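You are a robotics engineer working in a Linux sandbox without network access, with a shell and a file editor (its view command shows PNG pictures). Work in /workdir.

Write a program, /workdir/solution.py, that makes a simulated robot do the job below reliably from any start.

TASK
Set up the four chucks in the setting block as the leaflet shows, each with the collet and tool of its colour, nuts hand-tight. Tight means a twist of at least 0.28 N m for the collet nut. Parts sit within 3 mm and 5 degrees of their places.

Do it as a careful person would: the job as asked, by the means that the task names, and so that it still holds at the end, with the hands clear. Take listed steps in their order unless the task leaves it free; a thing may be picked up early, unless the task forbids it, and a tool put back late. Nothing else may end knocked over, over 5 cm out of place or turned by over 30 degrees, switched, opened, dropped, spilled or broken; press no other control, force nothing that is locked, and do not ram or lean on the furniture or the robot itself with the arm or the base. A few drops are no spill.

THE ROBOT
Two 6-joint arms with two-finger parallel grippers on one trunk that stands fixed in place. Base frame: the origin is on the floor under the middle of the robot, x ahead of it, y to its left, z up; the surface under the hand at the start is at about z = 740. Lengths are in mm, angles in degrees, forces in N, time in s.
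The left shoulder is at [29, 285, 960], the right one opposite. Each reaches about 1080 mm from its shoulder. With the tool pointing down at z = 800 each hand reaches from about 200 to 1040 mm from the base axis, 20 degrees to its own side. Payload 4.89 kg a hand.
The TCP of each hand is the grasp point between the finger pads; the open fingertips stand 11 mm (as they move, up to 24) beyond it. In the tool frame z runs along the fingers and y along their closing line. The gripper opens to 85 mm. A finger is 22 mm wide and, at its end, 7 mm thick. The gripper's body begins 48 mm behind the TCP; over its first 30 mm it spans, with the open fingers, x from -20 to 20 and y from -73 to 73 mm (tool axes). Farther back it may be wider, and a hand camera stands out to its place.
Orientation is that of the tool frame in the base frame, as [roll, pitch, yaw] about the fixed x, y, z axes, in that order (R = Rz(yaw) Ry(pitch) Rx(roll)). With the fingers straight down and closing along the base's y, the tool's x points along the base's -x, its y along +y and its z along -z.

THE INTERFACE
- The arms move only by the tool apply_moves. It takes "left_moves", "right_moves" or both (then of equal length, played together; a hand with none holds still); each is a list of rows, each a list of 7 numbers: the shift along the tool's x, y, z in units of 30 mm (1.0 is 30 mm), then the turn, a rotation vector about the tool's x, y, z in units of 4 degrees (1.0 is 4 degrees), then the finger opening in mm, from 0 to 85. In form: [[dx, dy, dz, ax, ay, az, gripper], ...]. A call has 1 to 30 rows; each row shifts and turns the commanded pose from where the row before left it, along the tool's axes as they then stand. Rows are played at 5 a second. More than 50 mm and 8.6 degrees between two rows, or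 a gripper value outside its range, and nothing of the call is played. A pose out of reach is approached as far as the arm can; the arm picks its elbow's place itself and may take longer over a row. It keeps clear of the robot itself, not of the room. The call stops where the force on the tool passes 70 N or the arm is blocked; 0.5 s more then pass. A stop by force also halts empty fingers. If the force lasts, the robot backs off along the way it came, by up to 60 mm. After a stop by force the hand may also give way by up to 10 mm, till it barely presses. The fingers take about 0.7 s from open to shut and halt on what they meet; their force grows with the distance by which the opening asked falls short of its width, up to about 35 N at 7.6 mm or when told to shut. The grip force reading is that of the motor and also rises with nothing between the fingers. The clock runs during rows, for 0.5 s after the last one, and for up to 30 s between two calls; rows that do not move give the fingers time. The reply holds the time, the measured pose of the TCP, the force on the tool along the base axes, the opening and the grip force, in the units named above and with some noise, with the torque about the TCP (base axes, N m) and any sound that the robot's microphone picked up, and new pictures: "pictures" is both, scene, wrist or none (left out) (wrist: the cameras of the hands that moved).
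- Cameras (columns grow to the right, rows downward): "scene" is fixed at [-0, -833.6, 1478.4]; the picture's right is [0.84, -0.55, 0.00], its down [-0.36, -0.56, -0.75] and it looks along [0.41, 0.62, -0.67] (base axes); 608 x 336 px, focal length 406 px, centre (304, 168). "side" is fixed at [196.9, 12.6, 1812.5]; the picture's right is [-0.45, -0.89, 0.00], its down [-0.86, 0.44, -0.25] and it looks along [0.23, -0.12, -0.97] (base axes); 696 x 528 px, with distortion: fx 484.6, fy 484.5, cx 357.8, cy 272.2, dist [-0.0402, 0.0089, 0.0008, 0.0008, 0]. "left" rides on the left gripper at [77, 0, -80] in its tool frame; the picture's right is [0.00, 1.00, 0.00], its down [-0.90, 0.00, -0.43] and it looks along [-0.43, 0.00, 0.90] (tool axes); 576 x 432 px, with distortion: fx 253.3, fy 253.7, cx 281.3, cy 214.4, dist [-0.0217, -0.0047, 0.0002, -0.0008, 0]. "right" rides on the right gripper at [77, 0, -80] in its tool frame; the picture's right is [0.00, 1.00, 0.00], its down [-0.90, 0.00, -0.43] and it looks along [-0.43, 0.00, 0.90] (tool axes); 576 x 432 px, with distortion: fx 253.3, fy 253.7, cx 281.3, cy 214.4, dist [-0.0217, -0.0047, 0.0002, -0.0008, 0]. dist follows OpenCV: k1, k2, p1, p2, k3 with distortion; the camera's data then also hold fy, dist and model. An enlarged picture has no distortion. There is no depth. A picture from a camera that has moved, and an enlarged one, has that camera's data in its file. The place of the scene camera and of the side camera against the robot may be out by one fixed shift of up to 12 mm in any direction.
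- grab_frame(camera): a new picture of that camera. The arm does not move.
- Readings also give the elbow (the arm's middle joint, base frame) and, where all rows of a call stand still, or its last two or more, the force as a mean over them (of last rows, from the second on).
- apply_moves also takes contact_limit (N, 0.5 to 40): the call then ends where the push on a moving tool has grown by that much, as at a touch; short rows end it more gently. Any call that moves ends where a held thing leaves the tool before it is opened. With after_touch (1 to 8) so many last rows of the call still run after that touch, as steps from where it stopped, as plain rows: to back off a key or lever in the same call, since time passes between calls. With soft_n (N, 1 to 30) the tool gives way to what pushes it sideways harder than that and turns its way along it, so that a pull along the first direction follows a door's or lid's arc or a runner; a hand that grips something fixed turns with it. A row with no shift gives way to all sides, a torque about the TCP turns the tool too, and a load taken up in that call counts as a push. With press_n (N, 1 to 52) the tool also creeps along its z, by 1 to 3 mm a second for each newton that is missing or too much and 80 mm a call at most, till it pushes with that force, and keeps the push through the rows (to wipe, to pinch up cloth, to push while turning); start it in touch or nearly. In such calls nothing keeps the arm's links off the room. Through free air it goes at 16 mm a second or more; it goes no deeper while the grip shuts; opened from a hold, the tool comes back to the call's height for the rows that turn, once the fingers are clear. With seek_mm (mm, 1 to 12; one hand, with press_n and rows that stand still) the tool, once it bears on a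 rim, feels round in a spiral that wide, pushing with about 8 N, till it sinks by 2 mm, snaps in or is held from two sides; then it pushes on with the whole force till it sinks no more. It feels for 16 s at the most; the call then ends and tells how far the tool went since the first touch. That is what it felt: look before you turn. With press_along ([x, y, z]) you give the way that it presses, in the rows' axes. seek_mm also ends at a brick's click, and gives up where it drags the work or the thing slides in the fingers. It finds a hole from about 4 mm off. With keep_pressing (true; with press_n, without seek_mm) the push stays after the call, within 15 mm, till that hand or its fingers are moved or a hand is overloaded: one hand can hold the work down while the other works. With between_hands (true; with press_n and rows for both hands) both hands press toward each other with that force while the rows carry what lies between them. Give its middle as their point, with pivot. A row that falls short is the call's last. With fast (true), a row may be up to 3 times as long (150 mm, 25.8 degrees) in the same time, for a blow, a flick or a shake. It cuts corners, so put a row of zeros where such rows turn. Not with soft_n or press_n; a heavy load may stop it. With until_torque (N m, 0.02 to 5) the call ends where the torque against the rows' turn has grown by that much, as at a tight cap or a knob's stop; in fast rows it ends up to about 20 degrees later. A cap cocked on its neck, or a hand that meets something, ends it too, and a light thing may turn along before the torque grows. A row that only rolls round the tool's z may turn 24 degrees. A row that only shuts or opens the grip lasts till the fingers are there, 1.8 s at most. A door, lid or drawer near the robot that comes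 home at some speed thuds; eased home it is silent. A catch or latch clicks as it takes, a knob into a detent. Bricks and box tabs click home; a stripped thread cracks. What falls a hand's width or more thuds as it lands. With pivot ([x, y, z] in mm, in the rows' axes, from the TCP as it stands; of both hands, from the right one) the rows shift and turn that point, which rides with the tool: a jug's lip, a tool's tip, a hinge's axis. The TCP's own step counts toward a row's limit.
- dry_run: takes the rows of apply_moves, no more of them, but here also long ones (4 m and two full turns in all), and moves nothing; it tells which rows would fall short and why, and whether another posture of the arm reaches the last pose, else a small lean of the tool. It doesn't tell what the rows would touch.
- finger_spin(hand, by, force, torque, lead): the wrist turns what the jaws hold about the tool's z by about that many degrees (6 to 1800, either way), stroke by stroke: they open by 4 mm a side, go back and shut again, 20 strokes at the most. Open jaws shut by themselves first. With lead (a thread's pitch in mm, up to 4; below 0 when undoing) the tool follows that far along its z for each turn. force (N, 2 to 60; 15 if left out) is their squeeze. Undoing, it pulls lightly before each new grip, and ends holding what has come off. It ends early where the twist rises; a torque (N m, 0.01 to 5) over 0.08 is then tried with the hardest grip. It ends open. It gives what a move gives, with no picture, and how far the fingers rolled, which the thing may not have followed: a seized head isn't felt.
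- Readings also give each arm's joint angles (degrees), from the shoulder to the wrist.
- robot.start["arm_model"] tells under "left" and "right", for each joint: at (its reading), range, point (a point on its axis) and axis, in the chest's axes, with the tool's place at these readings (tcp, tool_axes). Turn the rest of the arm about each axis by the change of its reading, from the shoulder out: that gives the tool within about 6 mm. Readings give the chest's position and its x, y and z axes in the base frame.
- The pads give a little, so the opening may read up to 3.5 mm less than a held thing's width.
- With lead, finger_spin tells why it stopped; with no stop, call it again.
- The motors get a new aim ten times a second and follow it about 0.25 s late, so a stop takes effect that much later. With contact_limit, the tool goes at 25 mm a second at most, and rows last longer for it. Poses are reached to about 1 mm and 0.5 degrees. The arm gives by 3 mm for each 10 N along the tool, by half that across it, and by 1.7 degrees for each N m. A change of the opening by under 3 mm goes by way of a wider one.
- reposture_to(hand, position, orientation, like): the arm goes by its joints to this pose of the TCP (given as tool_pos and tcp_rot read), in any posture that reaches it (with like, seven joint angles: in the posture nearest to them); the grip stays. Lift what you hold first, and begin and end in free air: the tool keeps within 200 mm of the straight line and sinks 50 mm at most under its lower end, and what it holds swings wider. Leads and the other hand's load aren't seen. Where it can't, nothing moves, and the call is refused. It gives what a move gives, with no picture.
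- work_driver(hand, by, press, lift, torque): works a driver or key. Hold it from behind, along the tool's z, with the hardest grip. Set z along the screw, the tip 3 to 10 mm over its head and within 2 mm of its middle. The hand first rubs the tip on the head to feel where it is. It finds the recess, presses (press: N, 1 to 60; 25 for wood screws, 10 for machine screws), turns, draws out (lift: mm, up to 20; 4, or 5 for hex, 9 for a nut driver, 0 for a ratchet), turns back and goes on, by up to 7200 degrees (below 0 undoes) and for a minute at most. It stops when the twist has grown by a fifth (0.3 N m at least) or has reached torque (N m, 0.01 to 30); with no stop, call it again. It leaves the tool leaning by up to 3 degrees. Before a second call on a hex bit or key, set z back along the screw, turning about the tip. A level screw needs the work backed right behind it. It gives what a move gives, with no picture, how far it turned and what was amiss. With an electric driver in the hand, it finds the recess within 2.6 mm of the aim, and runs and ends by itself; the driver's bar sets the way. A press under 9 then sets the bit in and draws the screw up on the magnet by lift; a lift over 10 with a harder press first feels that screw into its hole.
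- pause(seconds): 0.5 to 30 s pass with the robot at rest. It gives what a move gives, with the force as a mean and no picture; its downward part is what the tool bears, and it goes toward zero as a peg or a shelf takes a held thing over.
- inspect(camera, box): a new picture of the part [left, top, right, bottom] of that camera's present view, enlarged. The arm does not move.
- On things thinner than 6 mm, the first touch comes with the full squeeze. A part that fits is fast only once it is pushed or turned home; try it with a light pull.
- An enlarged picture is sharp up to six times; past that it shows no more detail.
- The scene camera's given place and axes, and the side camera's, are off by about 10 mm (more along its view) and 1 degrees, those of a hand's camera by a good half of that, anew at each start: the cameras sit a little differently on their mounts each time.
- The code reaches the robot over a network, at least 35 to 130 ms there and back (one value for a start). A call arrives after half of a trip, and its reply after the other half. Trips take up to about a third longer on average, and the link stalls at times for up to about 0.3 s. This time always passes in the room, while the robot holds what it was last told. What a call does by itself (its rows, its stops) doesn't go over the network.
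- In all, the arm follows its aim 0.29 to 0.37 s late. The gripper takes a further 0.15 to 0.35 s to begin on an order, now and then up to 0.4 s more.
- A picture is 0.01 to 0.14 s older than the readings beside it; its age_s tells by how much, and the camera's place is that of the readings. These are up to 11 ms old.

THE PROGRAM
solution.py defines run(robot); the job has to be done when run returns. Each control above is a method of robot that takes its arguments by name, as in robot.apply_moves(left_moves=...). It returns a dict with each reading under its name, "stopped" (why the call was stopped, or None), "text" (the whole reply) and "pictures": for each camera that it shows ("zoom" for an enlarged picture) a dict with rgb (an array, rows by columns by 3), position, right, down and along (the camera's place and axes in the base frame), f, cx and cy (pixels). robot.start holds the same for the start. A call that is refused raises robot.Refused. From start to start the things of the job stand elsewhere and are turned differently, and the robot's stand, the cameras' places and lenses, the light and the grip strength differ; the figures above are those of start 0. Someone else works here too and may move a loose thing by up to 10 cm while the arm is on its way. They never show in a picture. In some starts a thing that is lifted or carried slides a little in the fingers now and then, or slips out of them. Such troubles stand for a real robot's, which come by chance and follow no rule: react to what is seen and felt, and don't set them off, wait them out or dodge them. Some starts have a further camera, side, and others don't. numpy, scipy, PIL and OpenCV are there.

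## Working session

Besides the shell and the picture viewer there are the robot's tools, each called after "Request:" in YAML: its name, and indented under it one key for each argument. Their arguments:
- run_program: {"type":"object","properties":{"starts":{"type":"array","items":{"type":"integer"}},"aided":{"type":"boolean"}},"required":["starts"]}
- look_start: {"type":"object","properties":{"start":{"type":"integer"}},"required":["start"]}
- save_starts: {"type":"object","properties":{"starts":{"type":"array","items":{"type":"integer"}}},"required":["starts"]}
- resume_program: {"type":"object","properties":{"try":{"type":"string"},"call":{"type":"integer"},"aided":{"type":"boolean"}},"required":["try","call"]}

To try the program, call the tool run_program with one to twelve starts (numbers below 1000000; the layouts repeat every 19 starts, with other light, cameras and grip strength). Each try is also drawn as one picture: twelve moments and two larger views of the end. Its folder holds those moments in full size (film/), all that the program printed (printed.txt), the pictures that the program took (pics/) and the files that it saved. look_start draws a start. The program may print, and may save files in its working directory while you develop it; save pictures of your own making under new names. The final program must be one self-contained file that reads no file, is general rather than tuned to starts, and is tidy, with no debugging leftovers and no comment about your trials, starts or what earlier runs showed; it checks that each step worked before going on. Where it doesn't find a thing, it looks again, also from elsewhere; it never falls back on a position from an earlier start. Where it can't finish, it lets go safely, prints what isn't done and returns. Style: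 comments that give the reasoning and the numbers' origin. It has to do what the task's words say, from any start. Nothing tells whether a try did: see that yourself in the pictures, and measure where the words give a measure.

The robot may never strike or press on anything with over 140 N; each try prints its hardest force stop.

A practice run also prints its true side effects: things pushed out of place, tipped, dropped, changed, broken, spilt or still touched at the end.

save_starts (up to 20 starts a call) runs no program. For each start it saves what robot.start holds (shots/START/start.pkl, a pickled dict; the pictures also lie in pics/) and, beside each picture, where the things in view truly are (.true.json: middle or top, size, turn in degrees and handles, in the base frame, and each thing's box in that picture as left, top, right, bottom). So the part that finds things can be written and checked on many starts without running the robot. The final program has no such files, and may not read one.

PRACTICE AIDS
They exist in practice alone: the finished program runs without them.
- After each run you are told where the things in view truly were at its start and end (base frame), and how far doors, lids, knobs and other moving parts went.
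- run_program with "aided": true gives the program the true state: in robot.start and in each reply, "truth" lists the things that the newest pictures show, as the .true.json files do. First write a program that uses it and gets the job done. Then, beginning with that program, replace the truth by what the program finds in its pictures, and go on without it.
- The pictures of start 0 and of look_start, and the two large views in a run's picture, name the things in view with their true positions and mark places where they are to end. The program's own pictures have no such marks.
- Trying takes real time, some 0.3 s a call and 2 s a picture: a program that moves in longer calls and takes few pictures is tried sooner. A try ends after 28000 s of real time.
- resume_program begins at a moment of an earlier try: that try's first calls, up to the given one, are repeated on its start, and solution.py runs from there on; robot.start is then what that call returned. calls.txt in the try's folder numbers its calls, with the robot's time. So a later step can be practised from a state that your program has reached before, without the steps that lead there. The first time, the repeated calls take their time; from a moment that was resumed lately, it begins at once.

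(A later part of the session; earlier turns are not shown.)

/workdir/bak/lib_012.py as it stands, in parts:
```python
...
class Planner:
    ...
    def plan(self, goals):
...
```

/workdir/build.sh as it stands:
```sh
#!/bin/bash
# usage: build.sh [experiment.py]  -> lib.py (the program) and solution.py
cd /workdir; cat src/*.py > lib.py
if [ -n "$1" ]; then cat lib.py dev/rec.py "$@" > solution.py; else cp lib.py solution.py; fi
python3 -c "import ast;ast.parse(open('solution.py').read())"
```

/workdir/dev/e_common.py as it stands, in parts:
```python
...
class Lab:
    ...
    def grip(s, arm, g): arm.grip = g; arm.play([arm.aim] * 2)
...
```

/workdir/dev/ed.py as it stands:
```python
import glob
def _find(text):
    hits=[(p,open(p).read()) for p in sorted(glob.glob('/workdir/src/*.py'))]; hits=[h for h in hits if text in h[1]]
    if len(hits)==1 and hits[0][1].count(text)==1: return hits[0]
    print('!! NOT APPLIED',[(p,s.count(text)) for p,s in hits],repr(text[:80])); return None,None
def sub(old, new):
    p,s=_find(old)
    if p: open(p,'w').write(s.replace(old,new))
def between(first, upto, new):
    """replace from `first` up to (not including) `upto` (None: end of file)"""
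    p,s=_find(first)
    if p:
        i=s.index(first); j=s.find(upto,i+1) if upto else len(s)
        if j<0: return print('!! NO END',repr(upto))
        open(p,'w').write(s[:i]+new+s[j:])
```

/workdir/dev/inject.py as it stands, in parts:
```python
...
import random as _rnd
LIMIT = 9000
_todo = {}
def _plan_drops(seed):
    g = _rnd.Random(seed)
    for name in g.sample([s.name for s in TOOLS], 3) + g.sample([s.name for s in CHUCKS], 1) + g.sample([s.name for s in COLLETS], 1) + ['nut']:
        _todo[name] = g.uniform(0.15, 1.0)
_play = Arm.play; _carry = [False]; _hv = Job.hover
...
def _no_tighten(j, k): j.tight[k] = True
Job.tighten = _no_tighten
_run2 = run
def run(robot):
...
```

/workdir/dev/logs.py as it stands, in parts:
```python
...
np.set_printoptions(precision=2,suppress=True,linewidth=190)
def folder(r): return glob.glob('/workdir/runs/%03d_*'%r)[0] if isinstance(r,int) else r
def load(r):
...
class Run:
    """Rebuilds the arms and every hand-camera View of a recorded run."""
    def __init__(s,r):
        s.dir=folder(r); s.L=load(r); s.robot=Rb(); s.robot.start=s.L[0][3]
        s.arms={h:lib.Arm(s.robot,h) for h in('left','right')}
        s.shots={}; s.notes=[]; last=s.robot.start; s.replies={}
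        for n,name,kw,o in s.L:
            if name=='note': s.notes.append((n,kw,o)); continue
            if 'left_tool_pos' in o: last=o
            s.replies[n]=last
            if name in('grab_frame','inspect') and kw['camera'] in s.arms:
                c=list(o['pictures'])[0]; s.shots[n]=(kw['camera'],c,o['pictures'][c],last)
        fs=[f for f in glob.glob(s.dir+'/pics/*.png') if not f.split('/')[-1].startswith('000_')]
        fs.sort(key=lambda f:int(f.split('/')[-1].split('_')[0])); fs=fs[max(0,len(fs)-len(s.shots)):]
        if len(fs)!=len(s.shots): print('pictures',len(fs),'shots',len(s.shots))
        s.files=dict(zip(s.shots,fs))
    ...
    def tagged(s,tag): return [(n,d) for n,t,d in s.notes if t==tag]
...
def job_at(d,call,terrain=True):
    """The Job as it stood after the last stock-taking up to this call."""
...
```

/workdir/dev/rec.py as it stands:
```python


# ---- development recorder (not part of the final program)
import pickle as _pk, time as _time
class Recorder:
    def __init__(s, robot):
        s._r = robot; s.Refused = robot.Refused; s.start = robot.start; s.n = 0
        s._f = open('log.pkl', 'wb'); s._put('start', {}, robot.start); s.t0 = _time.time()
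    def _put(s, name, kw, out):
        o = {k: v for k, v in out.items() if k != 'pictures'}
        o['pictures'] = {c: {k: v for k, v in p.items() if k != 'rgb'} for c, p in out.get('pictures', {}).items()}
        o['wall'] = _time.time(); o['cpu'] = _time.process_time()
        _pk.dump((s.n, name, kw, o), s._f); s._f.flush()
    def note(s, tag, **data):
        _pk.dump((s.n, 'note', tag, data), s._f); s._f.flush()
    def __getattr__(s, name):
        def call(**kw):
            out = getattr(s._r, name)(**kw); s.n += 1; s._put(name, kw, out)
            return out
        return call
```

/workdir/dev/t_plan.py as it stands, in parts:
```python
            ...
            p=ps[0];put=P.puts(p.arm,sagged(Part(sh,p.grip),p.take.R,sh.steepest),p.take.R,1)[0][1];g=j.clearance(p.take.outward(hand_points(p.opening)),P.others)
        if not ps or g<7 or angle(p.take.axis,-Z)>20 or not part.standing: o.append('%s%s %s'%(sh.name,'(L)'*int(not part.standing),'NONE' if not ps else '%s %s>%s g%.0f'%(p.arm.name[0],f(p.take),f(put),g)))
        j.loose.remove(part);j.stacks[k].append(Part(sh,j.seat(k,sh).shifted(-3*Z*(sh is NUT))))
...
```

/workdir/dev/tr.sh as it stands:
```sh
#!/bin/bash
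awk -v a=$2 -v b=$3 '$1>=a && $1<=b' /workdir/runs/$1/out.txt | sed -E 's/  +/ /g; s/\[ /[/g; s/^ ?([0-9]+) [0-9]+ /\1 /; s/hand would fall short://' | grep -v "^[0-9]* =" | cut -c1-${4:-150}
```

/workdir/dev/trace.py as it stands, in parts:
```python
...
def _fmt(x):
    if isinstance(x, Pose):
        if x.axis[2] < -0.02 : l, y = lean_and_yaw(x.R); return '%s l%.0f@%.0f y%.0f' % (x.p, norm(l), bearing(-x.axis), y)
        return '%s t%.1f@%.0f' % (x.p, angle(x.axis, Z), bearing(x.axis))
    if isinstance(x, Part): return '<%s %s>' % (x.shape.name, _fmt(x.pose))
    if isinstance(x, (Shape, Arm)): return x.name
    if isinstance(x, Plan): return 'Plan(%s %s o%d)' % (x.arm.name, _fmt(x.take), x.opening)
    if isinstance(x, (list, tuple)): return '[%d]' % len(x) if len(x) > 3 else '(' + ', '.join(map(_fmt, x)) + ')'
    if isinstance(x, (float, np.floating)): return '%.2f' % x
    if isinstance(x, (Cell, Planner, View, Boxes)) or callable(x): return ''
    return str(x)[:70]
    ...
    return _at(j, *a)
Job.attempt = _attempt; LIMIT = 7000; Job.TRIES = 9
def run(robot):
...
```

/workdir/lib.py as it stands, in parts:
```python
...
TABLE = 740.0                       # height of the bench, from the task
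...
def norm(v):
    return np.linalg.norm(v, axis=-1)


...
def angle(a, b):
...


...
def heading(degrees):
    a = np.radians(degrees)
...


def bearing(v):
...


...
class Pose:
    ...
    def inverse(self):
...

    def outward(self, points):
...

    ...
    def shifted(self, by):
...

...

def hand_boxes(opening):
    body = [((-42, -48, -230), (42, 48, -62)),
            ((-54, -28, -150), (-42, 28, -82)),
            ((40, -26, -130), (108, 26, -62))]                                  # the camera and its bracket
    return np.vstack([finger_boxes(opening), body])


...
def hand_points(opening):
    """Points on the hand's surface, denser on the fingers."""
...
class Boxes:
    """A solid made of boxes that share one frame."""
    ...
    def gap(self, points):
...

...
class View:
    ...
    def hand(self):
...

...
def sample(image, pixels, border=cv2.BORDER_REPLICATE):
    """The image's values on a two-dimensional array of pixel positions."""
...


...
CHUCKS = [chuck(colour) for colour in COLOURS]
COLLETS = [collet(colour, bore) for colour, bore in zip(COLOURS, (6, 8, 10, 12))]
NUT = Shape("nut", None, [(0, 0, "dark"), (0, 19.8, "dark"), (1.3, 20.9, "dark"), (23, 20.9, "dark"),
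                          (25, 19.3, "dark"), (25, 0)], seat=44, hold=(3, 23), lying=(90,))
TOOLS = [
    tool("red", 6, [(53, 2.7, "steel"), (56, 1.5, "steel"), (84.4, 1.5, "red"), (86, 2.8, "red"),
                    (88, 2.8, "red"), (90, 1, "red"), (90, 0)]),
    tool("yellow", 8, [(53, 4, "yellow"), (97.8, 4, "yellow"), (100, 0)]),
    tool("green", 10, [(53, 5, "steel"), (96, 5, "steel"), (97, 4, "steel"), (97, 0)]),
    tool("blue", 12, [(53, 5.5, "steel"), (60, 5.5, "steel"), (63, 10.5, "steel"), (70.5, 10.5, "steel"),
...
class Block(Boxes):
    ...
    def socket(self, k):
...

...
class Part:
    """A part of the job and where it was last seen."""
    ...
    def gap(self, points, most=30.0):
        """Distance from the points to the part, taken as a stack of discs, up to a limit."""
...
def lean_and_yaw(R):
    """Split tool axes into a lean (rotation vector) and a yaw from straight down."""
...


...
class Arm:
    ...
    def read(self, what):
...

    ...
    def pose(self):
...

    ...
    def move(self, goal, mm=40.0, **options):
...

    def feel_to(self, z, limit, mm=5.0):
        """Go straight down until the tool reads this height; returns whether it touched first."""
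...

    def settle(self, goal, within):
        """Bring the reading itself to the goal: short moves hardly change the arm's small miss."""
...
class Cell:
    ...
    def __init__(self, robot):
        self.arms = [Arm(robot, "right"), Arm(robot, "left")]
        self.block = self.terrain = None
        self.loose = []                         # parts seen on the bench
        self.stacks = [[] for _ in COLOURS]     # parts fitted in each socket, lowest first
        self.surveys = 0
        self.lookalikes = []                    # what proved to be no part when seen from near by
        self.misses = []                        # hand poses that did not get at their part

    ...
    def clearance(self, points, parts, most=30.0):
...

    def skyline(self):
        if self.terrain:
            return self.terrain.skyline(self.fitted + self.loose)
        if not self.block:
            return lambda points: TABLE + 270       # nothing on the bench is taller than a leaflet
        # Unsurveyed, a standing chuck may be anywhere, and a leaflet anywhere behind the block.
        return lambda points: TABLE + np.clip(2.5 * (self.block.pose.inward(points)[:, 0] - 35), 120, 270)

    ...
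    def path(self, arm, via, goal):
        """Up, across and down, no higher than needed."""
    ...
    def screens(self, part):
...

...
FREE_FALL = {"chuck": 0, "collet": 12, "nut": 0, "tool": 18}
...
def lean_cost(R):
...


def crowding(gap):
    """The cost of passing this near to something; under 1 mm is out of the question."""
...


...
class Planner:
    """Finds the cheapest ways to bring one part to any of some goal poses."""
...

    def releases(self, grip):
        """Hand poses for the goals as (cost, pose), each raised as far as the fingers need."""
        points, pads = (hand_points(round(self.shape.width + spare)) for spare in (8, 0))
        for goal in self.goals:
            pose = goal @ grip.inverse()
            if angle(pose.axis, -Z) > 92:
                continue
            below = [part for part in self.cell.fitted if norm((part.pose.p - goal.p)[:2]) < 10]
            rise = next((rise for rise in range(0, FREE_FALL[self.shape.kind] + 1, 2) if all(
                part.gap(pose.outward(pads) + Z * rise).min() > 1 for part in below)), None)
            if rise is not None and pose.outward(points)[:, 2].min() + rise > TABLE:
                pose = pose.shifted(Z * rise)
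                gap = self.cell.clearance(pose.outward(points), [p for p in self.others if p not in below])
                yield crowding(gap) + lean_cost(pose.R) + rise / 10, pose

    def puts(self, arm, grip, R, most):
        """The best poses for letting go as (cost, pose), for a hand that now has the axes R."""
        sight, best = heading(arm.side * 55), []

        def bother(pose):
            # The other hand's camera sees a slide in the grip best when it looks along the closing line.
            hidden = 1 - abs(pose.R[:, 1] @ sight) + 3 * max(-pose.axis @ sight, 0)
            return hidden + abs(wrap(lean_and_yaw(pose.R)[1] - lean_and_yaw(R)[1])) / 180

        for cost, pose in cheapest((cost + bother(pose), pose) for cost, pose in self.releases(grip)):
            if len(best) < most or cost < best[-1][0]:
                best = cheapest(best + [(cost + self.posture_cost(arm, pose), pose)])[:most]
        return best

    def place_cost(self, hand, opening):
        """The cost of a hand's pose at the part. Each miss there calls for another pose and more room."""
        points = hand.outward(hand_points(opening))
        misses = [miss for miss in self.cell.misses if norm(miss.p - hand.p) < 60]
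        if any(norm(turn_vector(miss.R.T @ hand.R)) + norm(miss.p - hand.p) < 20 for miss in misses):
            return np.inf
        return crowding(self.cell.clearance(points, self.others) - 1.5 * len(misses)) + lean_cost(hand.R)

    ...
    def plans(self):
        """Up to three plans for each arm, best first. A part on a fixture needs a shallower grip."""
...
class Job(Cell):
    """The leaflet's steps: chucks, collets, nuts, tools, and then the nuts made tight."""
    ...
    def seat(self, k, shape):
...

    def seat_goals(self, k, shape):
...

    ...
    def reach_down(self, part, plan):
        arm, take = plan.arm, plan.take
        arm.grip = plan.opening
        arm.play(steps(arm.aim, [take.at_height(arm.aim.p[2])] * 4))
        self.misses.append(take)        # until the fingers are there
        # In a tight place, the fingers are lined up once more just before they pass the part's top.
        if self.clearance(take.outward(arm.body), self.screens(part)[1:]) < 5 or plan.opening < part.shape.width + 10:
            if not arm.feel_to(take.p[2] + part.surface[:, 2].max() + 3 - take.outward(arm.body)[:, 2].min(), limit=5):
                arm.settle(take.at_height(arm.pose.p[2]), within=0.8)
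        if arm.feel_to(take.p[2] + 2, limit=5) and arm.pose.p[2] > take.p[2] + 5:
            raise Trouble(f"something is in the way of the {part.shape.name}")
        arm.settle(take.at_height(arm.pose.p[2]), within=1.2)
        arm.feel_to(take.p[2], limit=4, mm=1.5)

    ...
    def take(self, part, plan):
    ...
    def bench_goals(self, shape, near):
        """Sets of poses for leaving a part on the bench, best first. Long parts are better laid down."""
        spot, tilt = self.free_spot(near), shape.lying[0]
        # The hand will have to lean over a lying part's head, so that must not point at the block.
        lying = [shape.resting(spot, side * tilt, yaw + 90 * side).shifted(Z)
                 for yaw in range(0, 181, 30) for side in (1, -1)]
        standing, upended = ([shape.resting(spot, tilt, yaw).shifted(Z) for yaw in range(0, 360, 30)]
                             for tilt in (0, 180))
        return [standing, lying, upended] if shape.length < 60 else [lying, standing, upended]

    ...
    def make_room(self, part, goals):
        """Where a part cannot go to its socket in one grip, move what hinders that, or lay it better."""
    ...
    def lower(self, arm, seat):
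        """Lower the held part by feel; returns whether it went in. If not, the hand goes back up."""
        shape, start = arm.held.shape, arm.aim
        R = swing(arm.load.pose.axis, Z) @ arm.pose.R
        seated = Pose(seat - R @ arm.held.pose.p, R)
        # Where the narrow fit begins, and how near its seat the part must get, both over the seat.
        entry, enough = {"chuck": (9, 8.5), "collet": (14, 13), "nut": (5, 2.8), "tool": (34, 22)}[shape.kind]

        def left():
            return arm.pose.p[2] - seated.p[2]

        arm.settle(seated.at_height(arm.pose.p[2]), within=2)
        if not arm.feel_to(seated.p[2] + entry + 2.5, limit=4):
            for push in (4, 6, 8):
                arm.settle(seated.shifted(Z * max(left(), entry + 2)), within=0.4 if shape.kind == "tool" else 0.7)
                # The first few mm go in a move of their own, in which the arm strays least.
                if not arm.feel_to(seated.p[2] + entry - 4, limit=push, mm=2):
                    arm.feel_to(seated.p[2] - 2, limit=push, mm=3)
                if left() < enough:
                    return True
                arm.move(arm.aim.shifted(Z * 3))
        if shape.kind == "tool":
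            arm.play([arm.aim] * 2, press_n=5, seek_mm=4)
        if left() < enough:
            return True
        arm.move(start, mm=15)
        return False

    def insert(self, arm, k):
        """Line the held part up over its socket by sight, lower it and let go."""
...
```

```bash
cd /workdir; dev/tr.sh 017_start233 0 1415 190 | grep -E "yellow|red|put_down|hover|feel_to" | grep -vE " fit |orient|recover|height_over|examine|bring [0-9]|make_room|take_stock" | head -90
```

```text
79 drag <red tool [427.4 -63.6 744.9] t89.2@85>
79 roll <red tool [427.4 -63.6 744.9] t89.2@85>
84 reach_down <red tool [427.1 -63.5 744.9] t89.2@85> Plan(right [418.3 -56.7 770.6] l20@175 y-5 o1)
86 feel_to right 781.12 5 -> False [419.1 -56.5 781.2] l20@175 y-5 
87 feel_to right 772.57 5 -> False [419.1 -56.3 771.9] l20@175 y-5 
88 feel_to right 770.57 4 1.50 -> False [419.4 -56.5 771.1] l20@175 y-5 
175 drag <red tool [420. -63.7 745.1] t89.5@94>
180 reach_down <red tool [419.5 -63.8 745.1] t89.5@94> Plan(left [406.5 -0.1 766. ] l0@-85 y-86 o29)
182 feel_to left 778.31 5 -> False [407.1 -0.6 778.8] l0@4 y-86 
183 feel_to left 768.05 5 -> False [407.1 -0.6 768.1] l0@4 y-86 
184 feel_to left 766.05 4 1.50 -> False [407.2 -0.5 766.3] l0@4 y-86 
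187 feel_to left 765.87 5 3 -> False [282.4 -34.9 765.9] l0@4 y-86 
274 drag <yellow tool [348.7 -459.2 746.4] t90.0@85>
277 reach_down <yellow tool [348.9 -458.8 746.4] t90.0@85> Plan(right [349.4 -452.8 766.9] l0@85 y-95 o15)
279 feel_to right 780.83 5 -> False [349.4 -453.2 781.6] l0@22 y-95 
280 feel_to right 768.87 5 -> False [349.2 -453.1 768.2] l0@14 y-95 
281 feel_to right 766.87 4 1.50 -> False [349.3 -452.9 767.2] l0@22 y-95 
284 feel_to right 767.28 5 3 -> False [348.8 -583.7 767.5] l0@40 y-95 
370 take <yellow tool [348.5 -590. 746.3] t90.2@85> Plan(right [352.9 -536.5 767.4] l10@85 y85 o28)
370 reach_down <yellow tool [348.5 -590. 746.3] t90.2@85> Plan(right [352.9 -536.5 767.4] l10@85 y85 o28)
372 feel_to right 781.58 5 -> False [353. -536.3 781.7] l10@85 y85 
373 feel_to right 769.38 5 -> False [352.8 -536.6 769.1] l10@85 y85 
374 feel_to right 767.38 4 1.50 -> False [352.4 -537.2 767.2] l10@85 y85 
383 hover right 1 -> None [459.1 -125.9 948.9] l80@165 y-15 
385 sight right 1 -> [479.8 -130.8 837.1] <yellow tool [481. -131.6 895.8] t2.3@163> 
387 feel_to right 927.59 4 -> False [480.5 -130.4 874.1] t0.2@-6 
392 feel_to right 921.09 4 2 -> True [480. -131.2 871. ] t0.1@-11 
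394 feel_to right 921.09 6 2 -> True [479.7 -131.1 871.1] t0.1@-129 
400 feel_to right 921.09 8 2 -> True [479.6 -130. 871. ] t0.2@-155 
405 hover right 1 -> None [459.7 -131.7 949.7] l78@-180 y1 
407 sight right 1 -> [480.2 -131.3 836.6] <yellow tool [442.1 -131.9 913.3] t49.4@1> 
407 !! hover Trouble('the yellow tool cannot be brought to its socket in this grip')
407 !! bring Trouble('the yellow tool cannot be brought to its socket in this grip')
407 put_down right
410 feel_to right 800.92 3 3 -> True [251. -230.9 840.7] l0@109 y60 
484 hunt yellow tool [32]
507 feel_to right 768.89 5 -> False [300.2 -154.1 768.8] l40@150 y-30 
508 feel_to right 766.89 4 1.50 -> False [300.4 -154.1 766.8] l40@150 y-30 
512 hover right 3 -> None [497.3 -282.6 973.3] l46@15 y15 
516 feel_to right 951.77 4 -> False [479.9 -287.3 873.8] t0.2@132 
521 feel_to right 945.27 4 2 -> False [480.2 -286.9 867.7] t0.2@132 
522 feel_to right 913.27 4 3 -> True [479.8 -286.9 837.6] t0.2@97 
544 take <red tool [289.6 -98.3 744.9] t89.7@95> Plan(right [285.7 -50.8 767.4] l10@95 y95 o26)
544 reach_down <red tool [289.6 -98.3 744.9] t89.7@95> Plan(right [285.7 -50.8 767.4] l10@95 y95 o26)
546 feel_to right 769.45 5 -> False [285.5 -51.7 769.5] l10@95 y95 
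547 feel_to right 767.45 4 1.50 -> False [285.9 -50.7 767.4] l10@95 y95 
554 hover right 0 -> None [457.7 -47.9 943.2] l80@165 y-15 
558 sight right 0 -> [479.5 -53.5 836.4] <red tool [478.2 -53.4 894.6] t0.2@-16> 
559 feel_to right 921.45 4 -> False [478.6 -53.4 872.9] t0.2@-16 
564 feel_to right 914.95 4 2 -> False [479.3 -52.9 867.2] t0.1@2 
565 feel_to right 882.95 4 3 -> False [479.3 -53.3 846.2] t0.2@-11 
587 take <yellow tool [251.8 -230.9 839.5] l0@132 y-180> Plan(right [259.4 -233. 791.9] l30@-15 y-15 o28)
587 reach_down <yellow tool [251.8 -230.9 839.5] l0@132 y-180> Plan(right [259.4 -233. 791.9] l30@-15 y-15 o28)
589 feel_to right 793.93 5 -> False [259.9 -232.7 793.8] l30@-15 y-15 
590 feel_to right 791.93 4 1.50 -> False [259.7 -232.8 792.8] l30@-15 y-15 
592 put_down right
595 feel_to right 791.40 3 3 -> True [325.7 -170.8 839.3] l0@-150 y30 
669 hunt yellow tool [32]
690 take <yellow tool [325.7 -171.2 839.1] l0@104 y180> Plan(right [329.7 -178.1 791.5] l30@-60 y-60 o28)
690 reach_down <yellow tool [325.7 -171.2 839.1] l0@104 y180> Plan(right [329.7 -178.1 791.5] l30@-60 y-60 o28)
692 feel_to right 793.55 5 -> False [329.8 -177.5 793. ] l30@-60 y-60 
693 feel_to right 791.55 4 1.50 -> False [329.5 -177.5 791.9] l30@-60 y-60 
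695 put_down right
698 feel_to right 790.89 3 3 -> True [324.7 -170.6 839. ] l0@10 y30 
772 hunt yellow tool [32]
793 take <yellow tool [324.1 -171.1 839.4] l0@91 y-180> Plan(right [328. -178. 791.8] l30@-60 y-60 o28)
793 reach_down <yellow tool [324.1 -171.1 839.4] l0@91 y-180> Plan(right [328. -178. 791.8] l30@-60 y-60 o28)
795 feel_to right 793.82 5 -> False [327.9 -177.7 793.4] l30@-60 y-60 
796 feel_to right 791.82 4 1.50 -> False [327.9 -177.9 791.5] l30@-59 y-60 
798 put_down right
801 feel_to right 790.11 3 3 -> True [325.3 -170.2 839.4] l0@6 y30 
875 hunt yellow tool [32]
896 take <yellow tool [324.2 -169.8 839.4] l0@145 y-180> Plan(right [328.2 -176.5 791.9] l30@-60 y120 o28)
896 reach_down <yellow tool [324.2 -169.8 839.4] l0@145 y-180> Plan(right [328.2 -176.5 791.9] l30@-60 y120 o28)
898 feel_to right 793.86 5 -> False [328.1 -176.6 793.1] l30@-60 y120 
899 feel_to right 791.86 4 1.50 -> False [328.1 -176.5 792. ] l30@-60 y120 
901 put_down right
905 feel_to right 790.68 3 3 -> True [325.5 -170.2 839.4] l0@-1 y-120 
979 hunt yellow tool [32]
1005 take <yellow tool [325.1 -169.8 839.7] l0@111 y180> Plan(left [329. -176.7 792.2] l30@-60 y-60 o28)
1005 reach_down <yellow tool [325.1 -169.8 839.7] l0@111 y180> Plan(left [329. -176.7 792.2] l30@-60 y-60 o28)
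1007 feel_to left 794.15 5 -> False [329.2 -176.8 794. ] l30@-60 y-60 
1008 feel_to left 792.15 4 1.50 -> False [329.2 -176.5 792.2] l30@-60 y-60 
1010 put_down left
1013 feel_to left 790.46 3 3 -> True [325.4 -170.1 839.6] l0@-72 y-60 
1091 hunt yellow tool [32]
1112 take <yellow tool [325.1 -168.8 839.7] l0@134 y-180> Plan(right [329.1 -175.6 792.1] l30@-60 y120 o28)
1112 reach_down <yellow tool [325.1 -168.8 839.7] l0@134 y-180> Plan(right [329.1 -175.6 792.1] l30@-60 y120 o28)
1114 feel_to right 794.15 5 -> False [330.1 -175. 794.2] l30@-60 y120 
1116 feel_to right 792.15 4 1.50 -> False [328.5 -175.8 792.1] l30@-60 y120 
```

```bash
cd /workdir && dev/tr.sh 018_start234 0 700 190 | grep -E "reach_down|!! [rh]|drag|roll|put_down|hover|True|check_grip" | grep -vE " fit |orient|recover|height_over|examine|bring [0-9]|make_room|take_stock" | head -50
```

```text
73 reach_down <blue chuck [554.9 211.5 739.6] t0.1@-149> Plan(right [554.8 211.5 857.2] l0@-149 y45 o46)
81 hover right 3 -> None [580.8 -337.2 951.6] l0@30 y30 
85 check_grip right (, ) -> None slid [0.8 0.1 -1.1] swung 0.2 like 0.67 
90 feel_to right 861.47 4 3 -> True [578.4 -337.9 752.9] t0.1@75 
120 drag <yellow chuck [366.7 -107. 853.7] l0@167 y-0>
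125 reach_down <yellow chuck [366.8 -106.8 853.6] l0@170 y-0> Plan(right [366.7 -106.8 869.1] l0@171 y0 o25)
132 feel_to right 792.06 5 3 -> True [466.3 -106.3 796. ] l0@166 y-0 
224 reach_down <yellow chuck [504.6 -137.7 744.5] t74.9@166> Plan(right [394.7 -109.8 785.8] l30@166 y-14 o46)
231 check_grip right () -> None slid [-0.2 0. -0.7] swung 2.8 like 0.47 
233 hover right 1 -> None [586.4 -179.4 958. ] l28@31 y30 
237 check_grip right (, ) -> None slid [0.3 -0.1 -0.2] swung 0.4 like 0.54 
241 feel_to right 873.07 4 2 -> True [580.9 -180.4 752.5] t0.2@-179 
277 reach_down <green chuck [503.5 -267.1 760.8] t90.2@-91> Plan(right [493.8 -381.3 775.2] l46@-118 y-82 o39)
281 feel_to right 777.15 5 -> True [494.1 -382.2 807.8] l46@-118 y-82 
281 !! reach_down Trouble('something is in the way of the green chuck')
366 reach_down <nut [452.2 -346. 740.1] t0.0@152> Plan(right [452.2 -346. 765.5] l0@152 y-0 o56)
371 put_down right
374 feel_to right 764.03 3 3 -> True [395.4 -160.1 740.1] t0.1@-150 
460 reach_down <green chuck [503.2 -267.4 760.7] t90.0@-91> Plan(right [500.5 -384.6 773.9] l30@-91 y-91 o46)
464 feel_to right 775.88 5 -> True [500.7 -383.7 785.7] l30@-92 y-92 
464 !! reach_down Trouble('something is in the way of the green chuck')
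549 reach_down <green chuck [503.7 -267.2 761. ] t90.1@-91> Plan(right [495.1 -372. 774. ] l25@179 y-91 o46)
555 check_grip right () -> None slid [-0.7 0.1 -0.4] swung 34.5 like 0.78 
555 !! hover Trouble('the green chuck cannot be brought to its socket in this grip')
555 put_down right
644 reach_down <green chuck [449.6 -164.5 744.2] t76.2@-94> Plan(right [442.3 -276.1 783.7] l20@-94 y-94 o46)
652 check_grip right () -> None slid [0.2 0. -1.1] swung 20.3 like 0.89 
654 hover right 2 -> None [568.4 -257.3 954.8] l55@-180 y-0 
656 check_grip right (, ) -> None slid [0.1 -0.2 -0.1] swung 0.8 like 0.67 
662 feel_to right 869.07 4 2 -> True [579.7 -258.8 752.3] t0.1@87 
```

```bash
cd /workdir && sed -i "s/s.robot.start=s.L\[0\]\[3\]$/s.robot.start=s.L[0][3]/" dev/logs.py && cat > dev/touch.py <<'E'
"""touch.py RUN call... : what the hand model is nearest to at these calls"""
import sys;sys.path.insert(0,'dev')
from logs import *
from lib import *
def dense(o):
    P=[]
    for lo,hi in hand_boxes(o):
        c=np.ceil((hi-lo)/2.5).astype(int);g=np.indices(c+1).reshape(3,-1).T/c;P.append(lo+(hi-lo)*g[(g%1==0).any(axis=1)])
    return np.vstack(P)
for c in map(int,sys.argv[2:]):
    r,j=job_at(sys.argv[1],c,terrain=False); kw=[k for n,name,k,o in r.L if n==c and name=='apply_moves'][0]
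    a=r.arms['left' if 'left_moves' in kw else 'right']; a.reply=r.replies[c]; H=dense(a.opening);W=a.pose.outward(H)
    print(c,a.read('force'),a.read('moment'),a.reply['stopped'])
    for g,name,i in sorted((q.gap(W).min(),q.shape.name if q is not j.block else 'block',q.gap(W).argmin()) for q in j.loose+j.fitted+[j.block])[:3]: print('   %.1f'%g,name,H[i].round(),W[i].round())
E
python3 dev/touch.py 018_start234 281 464
```

```text
281 [ 0.4 -0.7  1.7] [-0.09 -0.03  0.  ] stopped in row 5 (right hand): the force on the tool changed by as much as was asked; the commanded pose now lies on the row's line, as far along as the tool got
   0.0 green tool [-20.  11. -55.] [ 491. -433.  840.]
   5.7 green chuck [-11. -20.  23.] [ 487. -376.  777.]
   12.9 block [-9. 34. 18.] [ 533. -379.  805.]
464 [-1.4 -0.1  0.3] [-0.02 -0.06 -0.07] stopped in row 7 (right hand): the force on the tool changed by as much as was asked; the commanded pose now lies on the row's line, as far along as the tool got
   0.2 green tool [-25.  -9. -62.] [ 491. -436.  827.]
   5.1 block [ 20.  40. -17.] [ 541. -376.  811.]
   7.6 green chuck [ -6. -23.  22.] [ 478. -378.  764.]
```

```bash
cd /workdir && cat > /tmp/e3.py <<'E'
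import sys;sys.path.insert(0,'dev')
from ed import *
sub('''    def skyline(self):
        if self.terrain:''','''    def hand_clearance(self, hand, opening, parts):
        """A thin tool could pass between the hand's points, so its own are held against the hand as well."""
        gap = self.clearance(hand.outward(hand_points(opening)), parts)
        for part in parts:
            if gap > 1 and part.shape.kind == "tool" and norm(part.mark - hand.outward(Z * -80)) < 220:
                gap = min(gap, Boxes(hand, hand_boxes(opening)).gap(part.surface).min())
        return gap

    def skyline(self):
        if self.terrain:''')
sub('def hand_boxes(opening):','@cache\ndef hand_boxes(opening):')
sub('''        points = hand.outward(hand_points(opening))
        misses =''','''        misses =''')
sub('crowding(self.cell.clearance(points, self.others) - 1.5 * len(misses))','crowding(self.cell.hand_clearance(hand, opening, self.others) - 1.5 * len(misses))')
between('    def releases(self, grip):','    def puts(','''    def releases(self, grip):
        """Hand poses for the goals as (cost, pose), each raised as far as the fingers need."""
        opening = round(self.shape.width + 8)
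        for goal in self.goals:
            pose = goal @ grip.inverse()
            if angle(pose.axis, -Z) > 92:
                continue
            below = [part for part in self.cell.fitted if norm((part.pose.p - goal.p)[:2]) < 10]
            shut = pose.outward(hand_points(opening - 8))
            sunk = TABLE - pose.outward(hand_points(opening))[:, 2].min()
            for rise in range(0, FREE_FALL[self.shape.kind] + 1, 2):
                if rise > sunk and all(part.gap(shut + Z * rise).min() > 1 for part in below):
                    pose = pose.shifted(Z * rise)
                    gap = self.cell.hand_clearance(pose, opening, [p for p in self.others if p not in below])
                    yield crowding(gap) + lean_cost(pose.R) + rise / (10 if below else 4), pose
                    break

''')
sub('''        if self.clearance(take.outward(arm.body), self.screens(part)[1:]) < 5 or plan.opening < part.shape.width + 10:''',
'''        if self.hand_clearance(take, plan.opening, self.screens(part)[1:]) < 5 or plan.opening < part.shape.width + 10:''')
sub('''        return [standing, lying, upended] if shape.length < 60 else [lying, standing, upended]''',
'''        return [standing, lying, upended] if shape.length < 60 else [lying, standing]''')
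between('''            for push in (4, 6, 8):''','''        arm.move(start, mm=15)''','''            # A bore's chamfer catches within 1 mm. Should the middle fail, six places round it are tried.
            for push, aside in [(4, 0), (8, 0)] + [(6, 1.4 * heading(way)) for way in (0, 120, 240, 60, 180, 300)]:
                arm.settle(seated.shifted(Z * max(left(), entry + 2) + aside), within=0.4 if shape.kind == "tool" else 0.7)
                # The first few mm go in a move of their own, in which the arm strays least.
                if not arm.feel_to(seated.p[2] + entry - 4, limit=push, mm=2):
                    arm.feel_to(seated.p[2] - 2, limit=push, mm=3)
                if left() < enough:
                    return True
                arm.move(arm.aim.shifted(Z * 3))
''')
E
python3 /tmp/e3.py && ./build.sh && cat > /tmp/t.py <<'E'
import sys;sys.path.insert(0,'dev')
from logs import *
from lib import *
import time
f=lambda x:'l%.0f@%.0f y%.0f'%(angle(x.axis,-Z),bearing(-x.axis),lean_and_yaw(x.R)[1])
# upended drill
r,j=job_at('017_start233',690); p=[p for p in j.loose if p.shape.name=='yellow tool'][0]; print(p.pose.axis)
for g in j.bench_goals(p.shape,j.block.pose.outward(X*-150)):
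    P=Planner(j,p,g);ps=P.plans();print(len(ps),[(f(q.take),[(round(c,1),f(h),(h@q.grip).p) for c,h in P.puts(q.arm,q.grip,q.take.R,1)]) for q in ps[:1]])
# ordinary plans on all layouts seen in 014/015
import glob
for d in sorted(glob.glob('runs/01[45]_*')):
    d=d[5:]; rr=Run('/workdir/runs/'+d); r,j=job_at(d,rr.tagged('state')[0][0]); o=[d[4:]];t=time.time()
    for shapes in (CHUCKS,COLLETS,[NUT]*4,TOOLS):
      for k in sorted(range(4),key=lambda k:not any(p.standing for p in j.loose if p.shape is shapes[k])):
        sh=shapes[k];part=min([p for p in j.loose if p.shape is sh],key=lambda p:norm(p.mark-j.block.socket(k)))
        P=Planner(j,part,j.seat_goals(k,sh));ps=P.plans()
        if ps: p=ps[0];g=j.hand_clearance(p.take,p.opening,P.others)
        if not ps or g<5 or angle(p.take.axis,-Z)>20: o.append('%s%s %s'%(sh.name,'(L)'*int(not part.standing),'NONE' if not ps else '%s g%.0f'%(f(p.take),g)))
        j.loose.remove(part);j.stacks[k].append(Part(sh,j.seat(k,sh).shifted(-3*Z*(sh is NUT))))
    print(' | '.join(o),'%.0fs'%(time.time()-t),flush=True)
E
timeout 570 python3 /tmp/t.py
```

```text
[ 0. -0. -1.]
6 [('l55@150 y-30', [(np.float64(5.4), 'l39@-90 y-90', array([ 354.81, -127.14,  751.12]))])]
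0 []
start209 | green chuck(L) l37@-160 y-23 g19 | blue chuck(L) l24@-57 y30 g19 43s
start211 | green chuck(L) NONE | green collet l30@30 y30 g26 34s
start212 | yellow chuck(L) l25@-49 y59 g16 | blue chuck(L) l57@-164 y-32 g17 | red collet l30@15 y15 g24 | green collet l30@-15 y-15 g16 | blue tool l30@0 y-0 g30 47s
start216 | blue tool l30@-15 y-15 g30 33s
start219 | red collet l30@45 y45 g7 | blue tool l30@15 y15 g30 32s
start220 | blue collet l30@-0 y0 g30 | green collet(L) NONE | blue tool l0@33 y-0 g3 30sTraceback (most recent call last):
  File "/tmp/t.py", line 16, in <module>
    sh=shapes[k];part=min([p for p in j.loose if p.shape is sh],key=lambda p:norm(p.mark-j.block.socket(k)))
                      ~~~^^^^^^^^^^^^^^^^^^^^^^^^^^^^^^^^^^^^^^^^^^^^^^^^^^^^^^^^^^^^^^^^^^^^^^^^^^^^^^^^^^^
ValueError: min() iterable argument is empty
```

```bash
cd /workdir && cat > dev/t_plan.py <<'E'
import sys;sys.path.insert(0,'dev')
from logs import *
from lib import *
import time,glob
cv2.setNumThreads(1)
f=lambda x:'l%.0f@%.0f y%.0f'%(angle(x.axis,-Z),bearing(-x.axis),lean_and_yaw(x.R)[1])
class Got(Exception): pass
def ap(j,part,plans):
    if plans: raise Got('%s %s %s'%(part.shape.name,'grip' if plans[0].grip else 'o%d'%plans[0].opening,f(plans[0].take)))
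Job.approach=ap
for d in sys.argv[1:]:
    d=d[5:]; rr=Run('/workdir/runs/'+d); r,j=job_at(d,rr.tagged('state')[0][0]); o=[d[4:]];t=time.time()
    for shapes in (CHUCKS,COLLETS,[NUT]*4,TOOLS):
      for k in sorted(range(4),key=lambda k:not any(p.standing for p in j.loose if p.shape is shapes[k])):
        sh=shapes[k];c=[p for p in j.loose if p.shape is sh]
        if c:
          part=min(c,key=lambda p:norm(p.mark-j.block.socket(k)))
          P=Planner(j,part,j.seat_goals(k,sh));ps=P.plans();m='NONE'
          if ps: p=ps[0];g=j.hand_clearance(p.take,p.opening,P.others);m='%s g%.0f'%(f(p.take),g)
          else:
            try: j.make_room(part,j.seat_goals(k,sh))
            except (Got,Trouble) as e: m='ROOM: %s'%e
          if not ps or g<5: o.append('%s%s %s'%(sh.name,'(L)'*int(not part.standing),m))
          j.loose.remove(part)
        else: o.append('MISSING '+sh.name)
        j.stacks[k].append(Part(sh,j.seat(k,sh).shifted(-3*Z*(sh is NUT))))
    print(' | '.join(o),'%.0fs'%(time.time()-t),flush=True)
E
export OMP_NUM_THREADS=1; (timeout 570 python3 dev/t_plan.py runs/014_start2{11,20,22,24,25,26} runs/015_start229 > /tmp/a.txt 2>&1 &) ; timeout 570 python3 dev/t_plan.py runs/015_start2{32,33,34,36,37,40,42,43,46}; cat /tmp/a.txt; dev/tr.sh 014_start222 0 900 | grep -E "take_stock|hunt|!! bring"
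```

```text
start232 30s
start233 36s
start234 30s
start236 33s
start237 28s
start240 | yellow collet l15@-0 y0 g4 26s
start242 28s
start243 33s
start246 34s
start211 | green chuck(L) ROOM: nut grip l15@180 y0 35s
start220 | green collet(L) ROOM: nut grip l0@105 y-0 | blue tool l0@33 y-0 g3 32s
start222 | MISSING blue tool 30s
start224 | nut l0@174 y-120 g5 34s
start225 28s
start226 36s
start229 30s
98 hunt blue tool [24]
107 take_stock [24] -> None 15: <yellow chuck [441.2 112.8 747.8] t78.4@5> cpu17
589 !! bring Trouble('the blue tool is nowhere to be seen')
645 take_stock [24] -> None 1: cpu2
```

```bash
cd /workdir && python3 - <<'E'
s=open('dev/inject.py').read()
s=s.replace("g.sample([s.name for s in TOOLS], 3) + g.sample([s.name for s in CHUCKS], 1) + g.sample([s.name for s in COLLETS], 1) + ['nut']","g.sample([s.name for s in TOOLS], 2) + g.sample([s.name for s in CHUCKS], 1) + g.sample([s.name for s in COLLETS] + ['nut'] * 2, 1)").replace("uniform(0.15, 1.0)","uniform(0.35, 1.0)").replace("Job.tighten = _no_tighten\n","").replace("LIMIT = 9000","LIMIT = 7000")
open('dev/inject.py','w').write(s)
E
./build.sh dev/trace.py dev/inject.py; cp lib.py bak/lib_019.py; cat dev/sum.py
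```

```text
import sys,re,glob
import numpy as np
for d in sys.argv[1:]:
    print('==',d.split('/')[-1]); cur=''
    for l in open(d+'/out.txt'):
        l=re.sub(' +',' ',l.strip()).replace('[ ','['); w=l.split(' ')
        if len(w)<3: continue
        if w[2]=='bring': cur=' '.join(w[3:])
        show=(w[2]=='!!' and w[3] in('bring','tighten','recover')) or w[2] in('hunt','=hunt','make_room','DROP','drag','END','put_down') or 'Traceback' in l or 'Error' in l
        if w[2]=='check_grip':
            m=re.search(r'slid \[(.*)\] swung (\S+) like (\S+)',l); s=np.array(m[1].split(),float)
            if np.linalg.norm(s)>2.2 or float(m[2])>4 or float(m[3])<(.3 if "tool" in cur else .5): print(' ',w[0],cur,m[0])
        if w[2]=='take_stock' and '<' in l: print(' ',w[0],'stock',l.split('None')[1][:200])
        if w[2]=='=bring' and w[4]=='False': print(' ',w[0],cur,'False')
        if show: print(' ',w[0],' '.join(w[2:])[:110].replace('Trouble',''))
```

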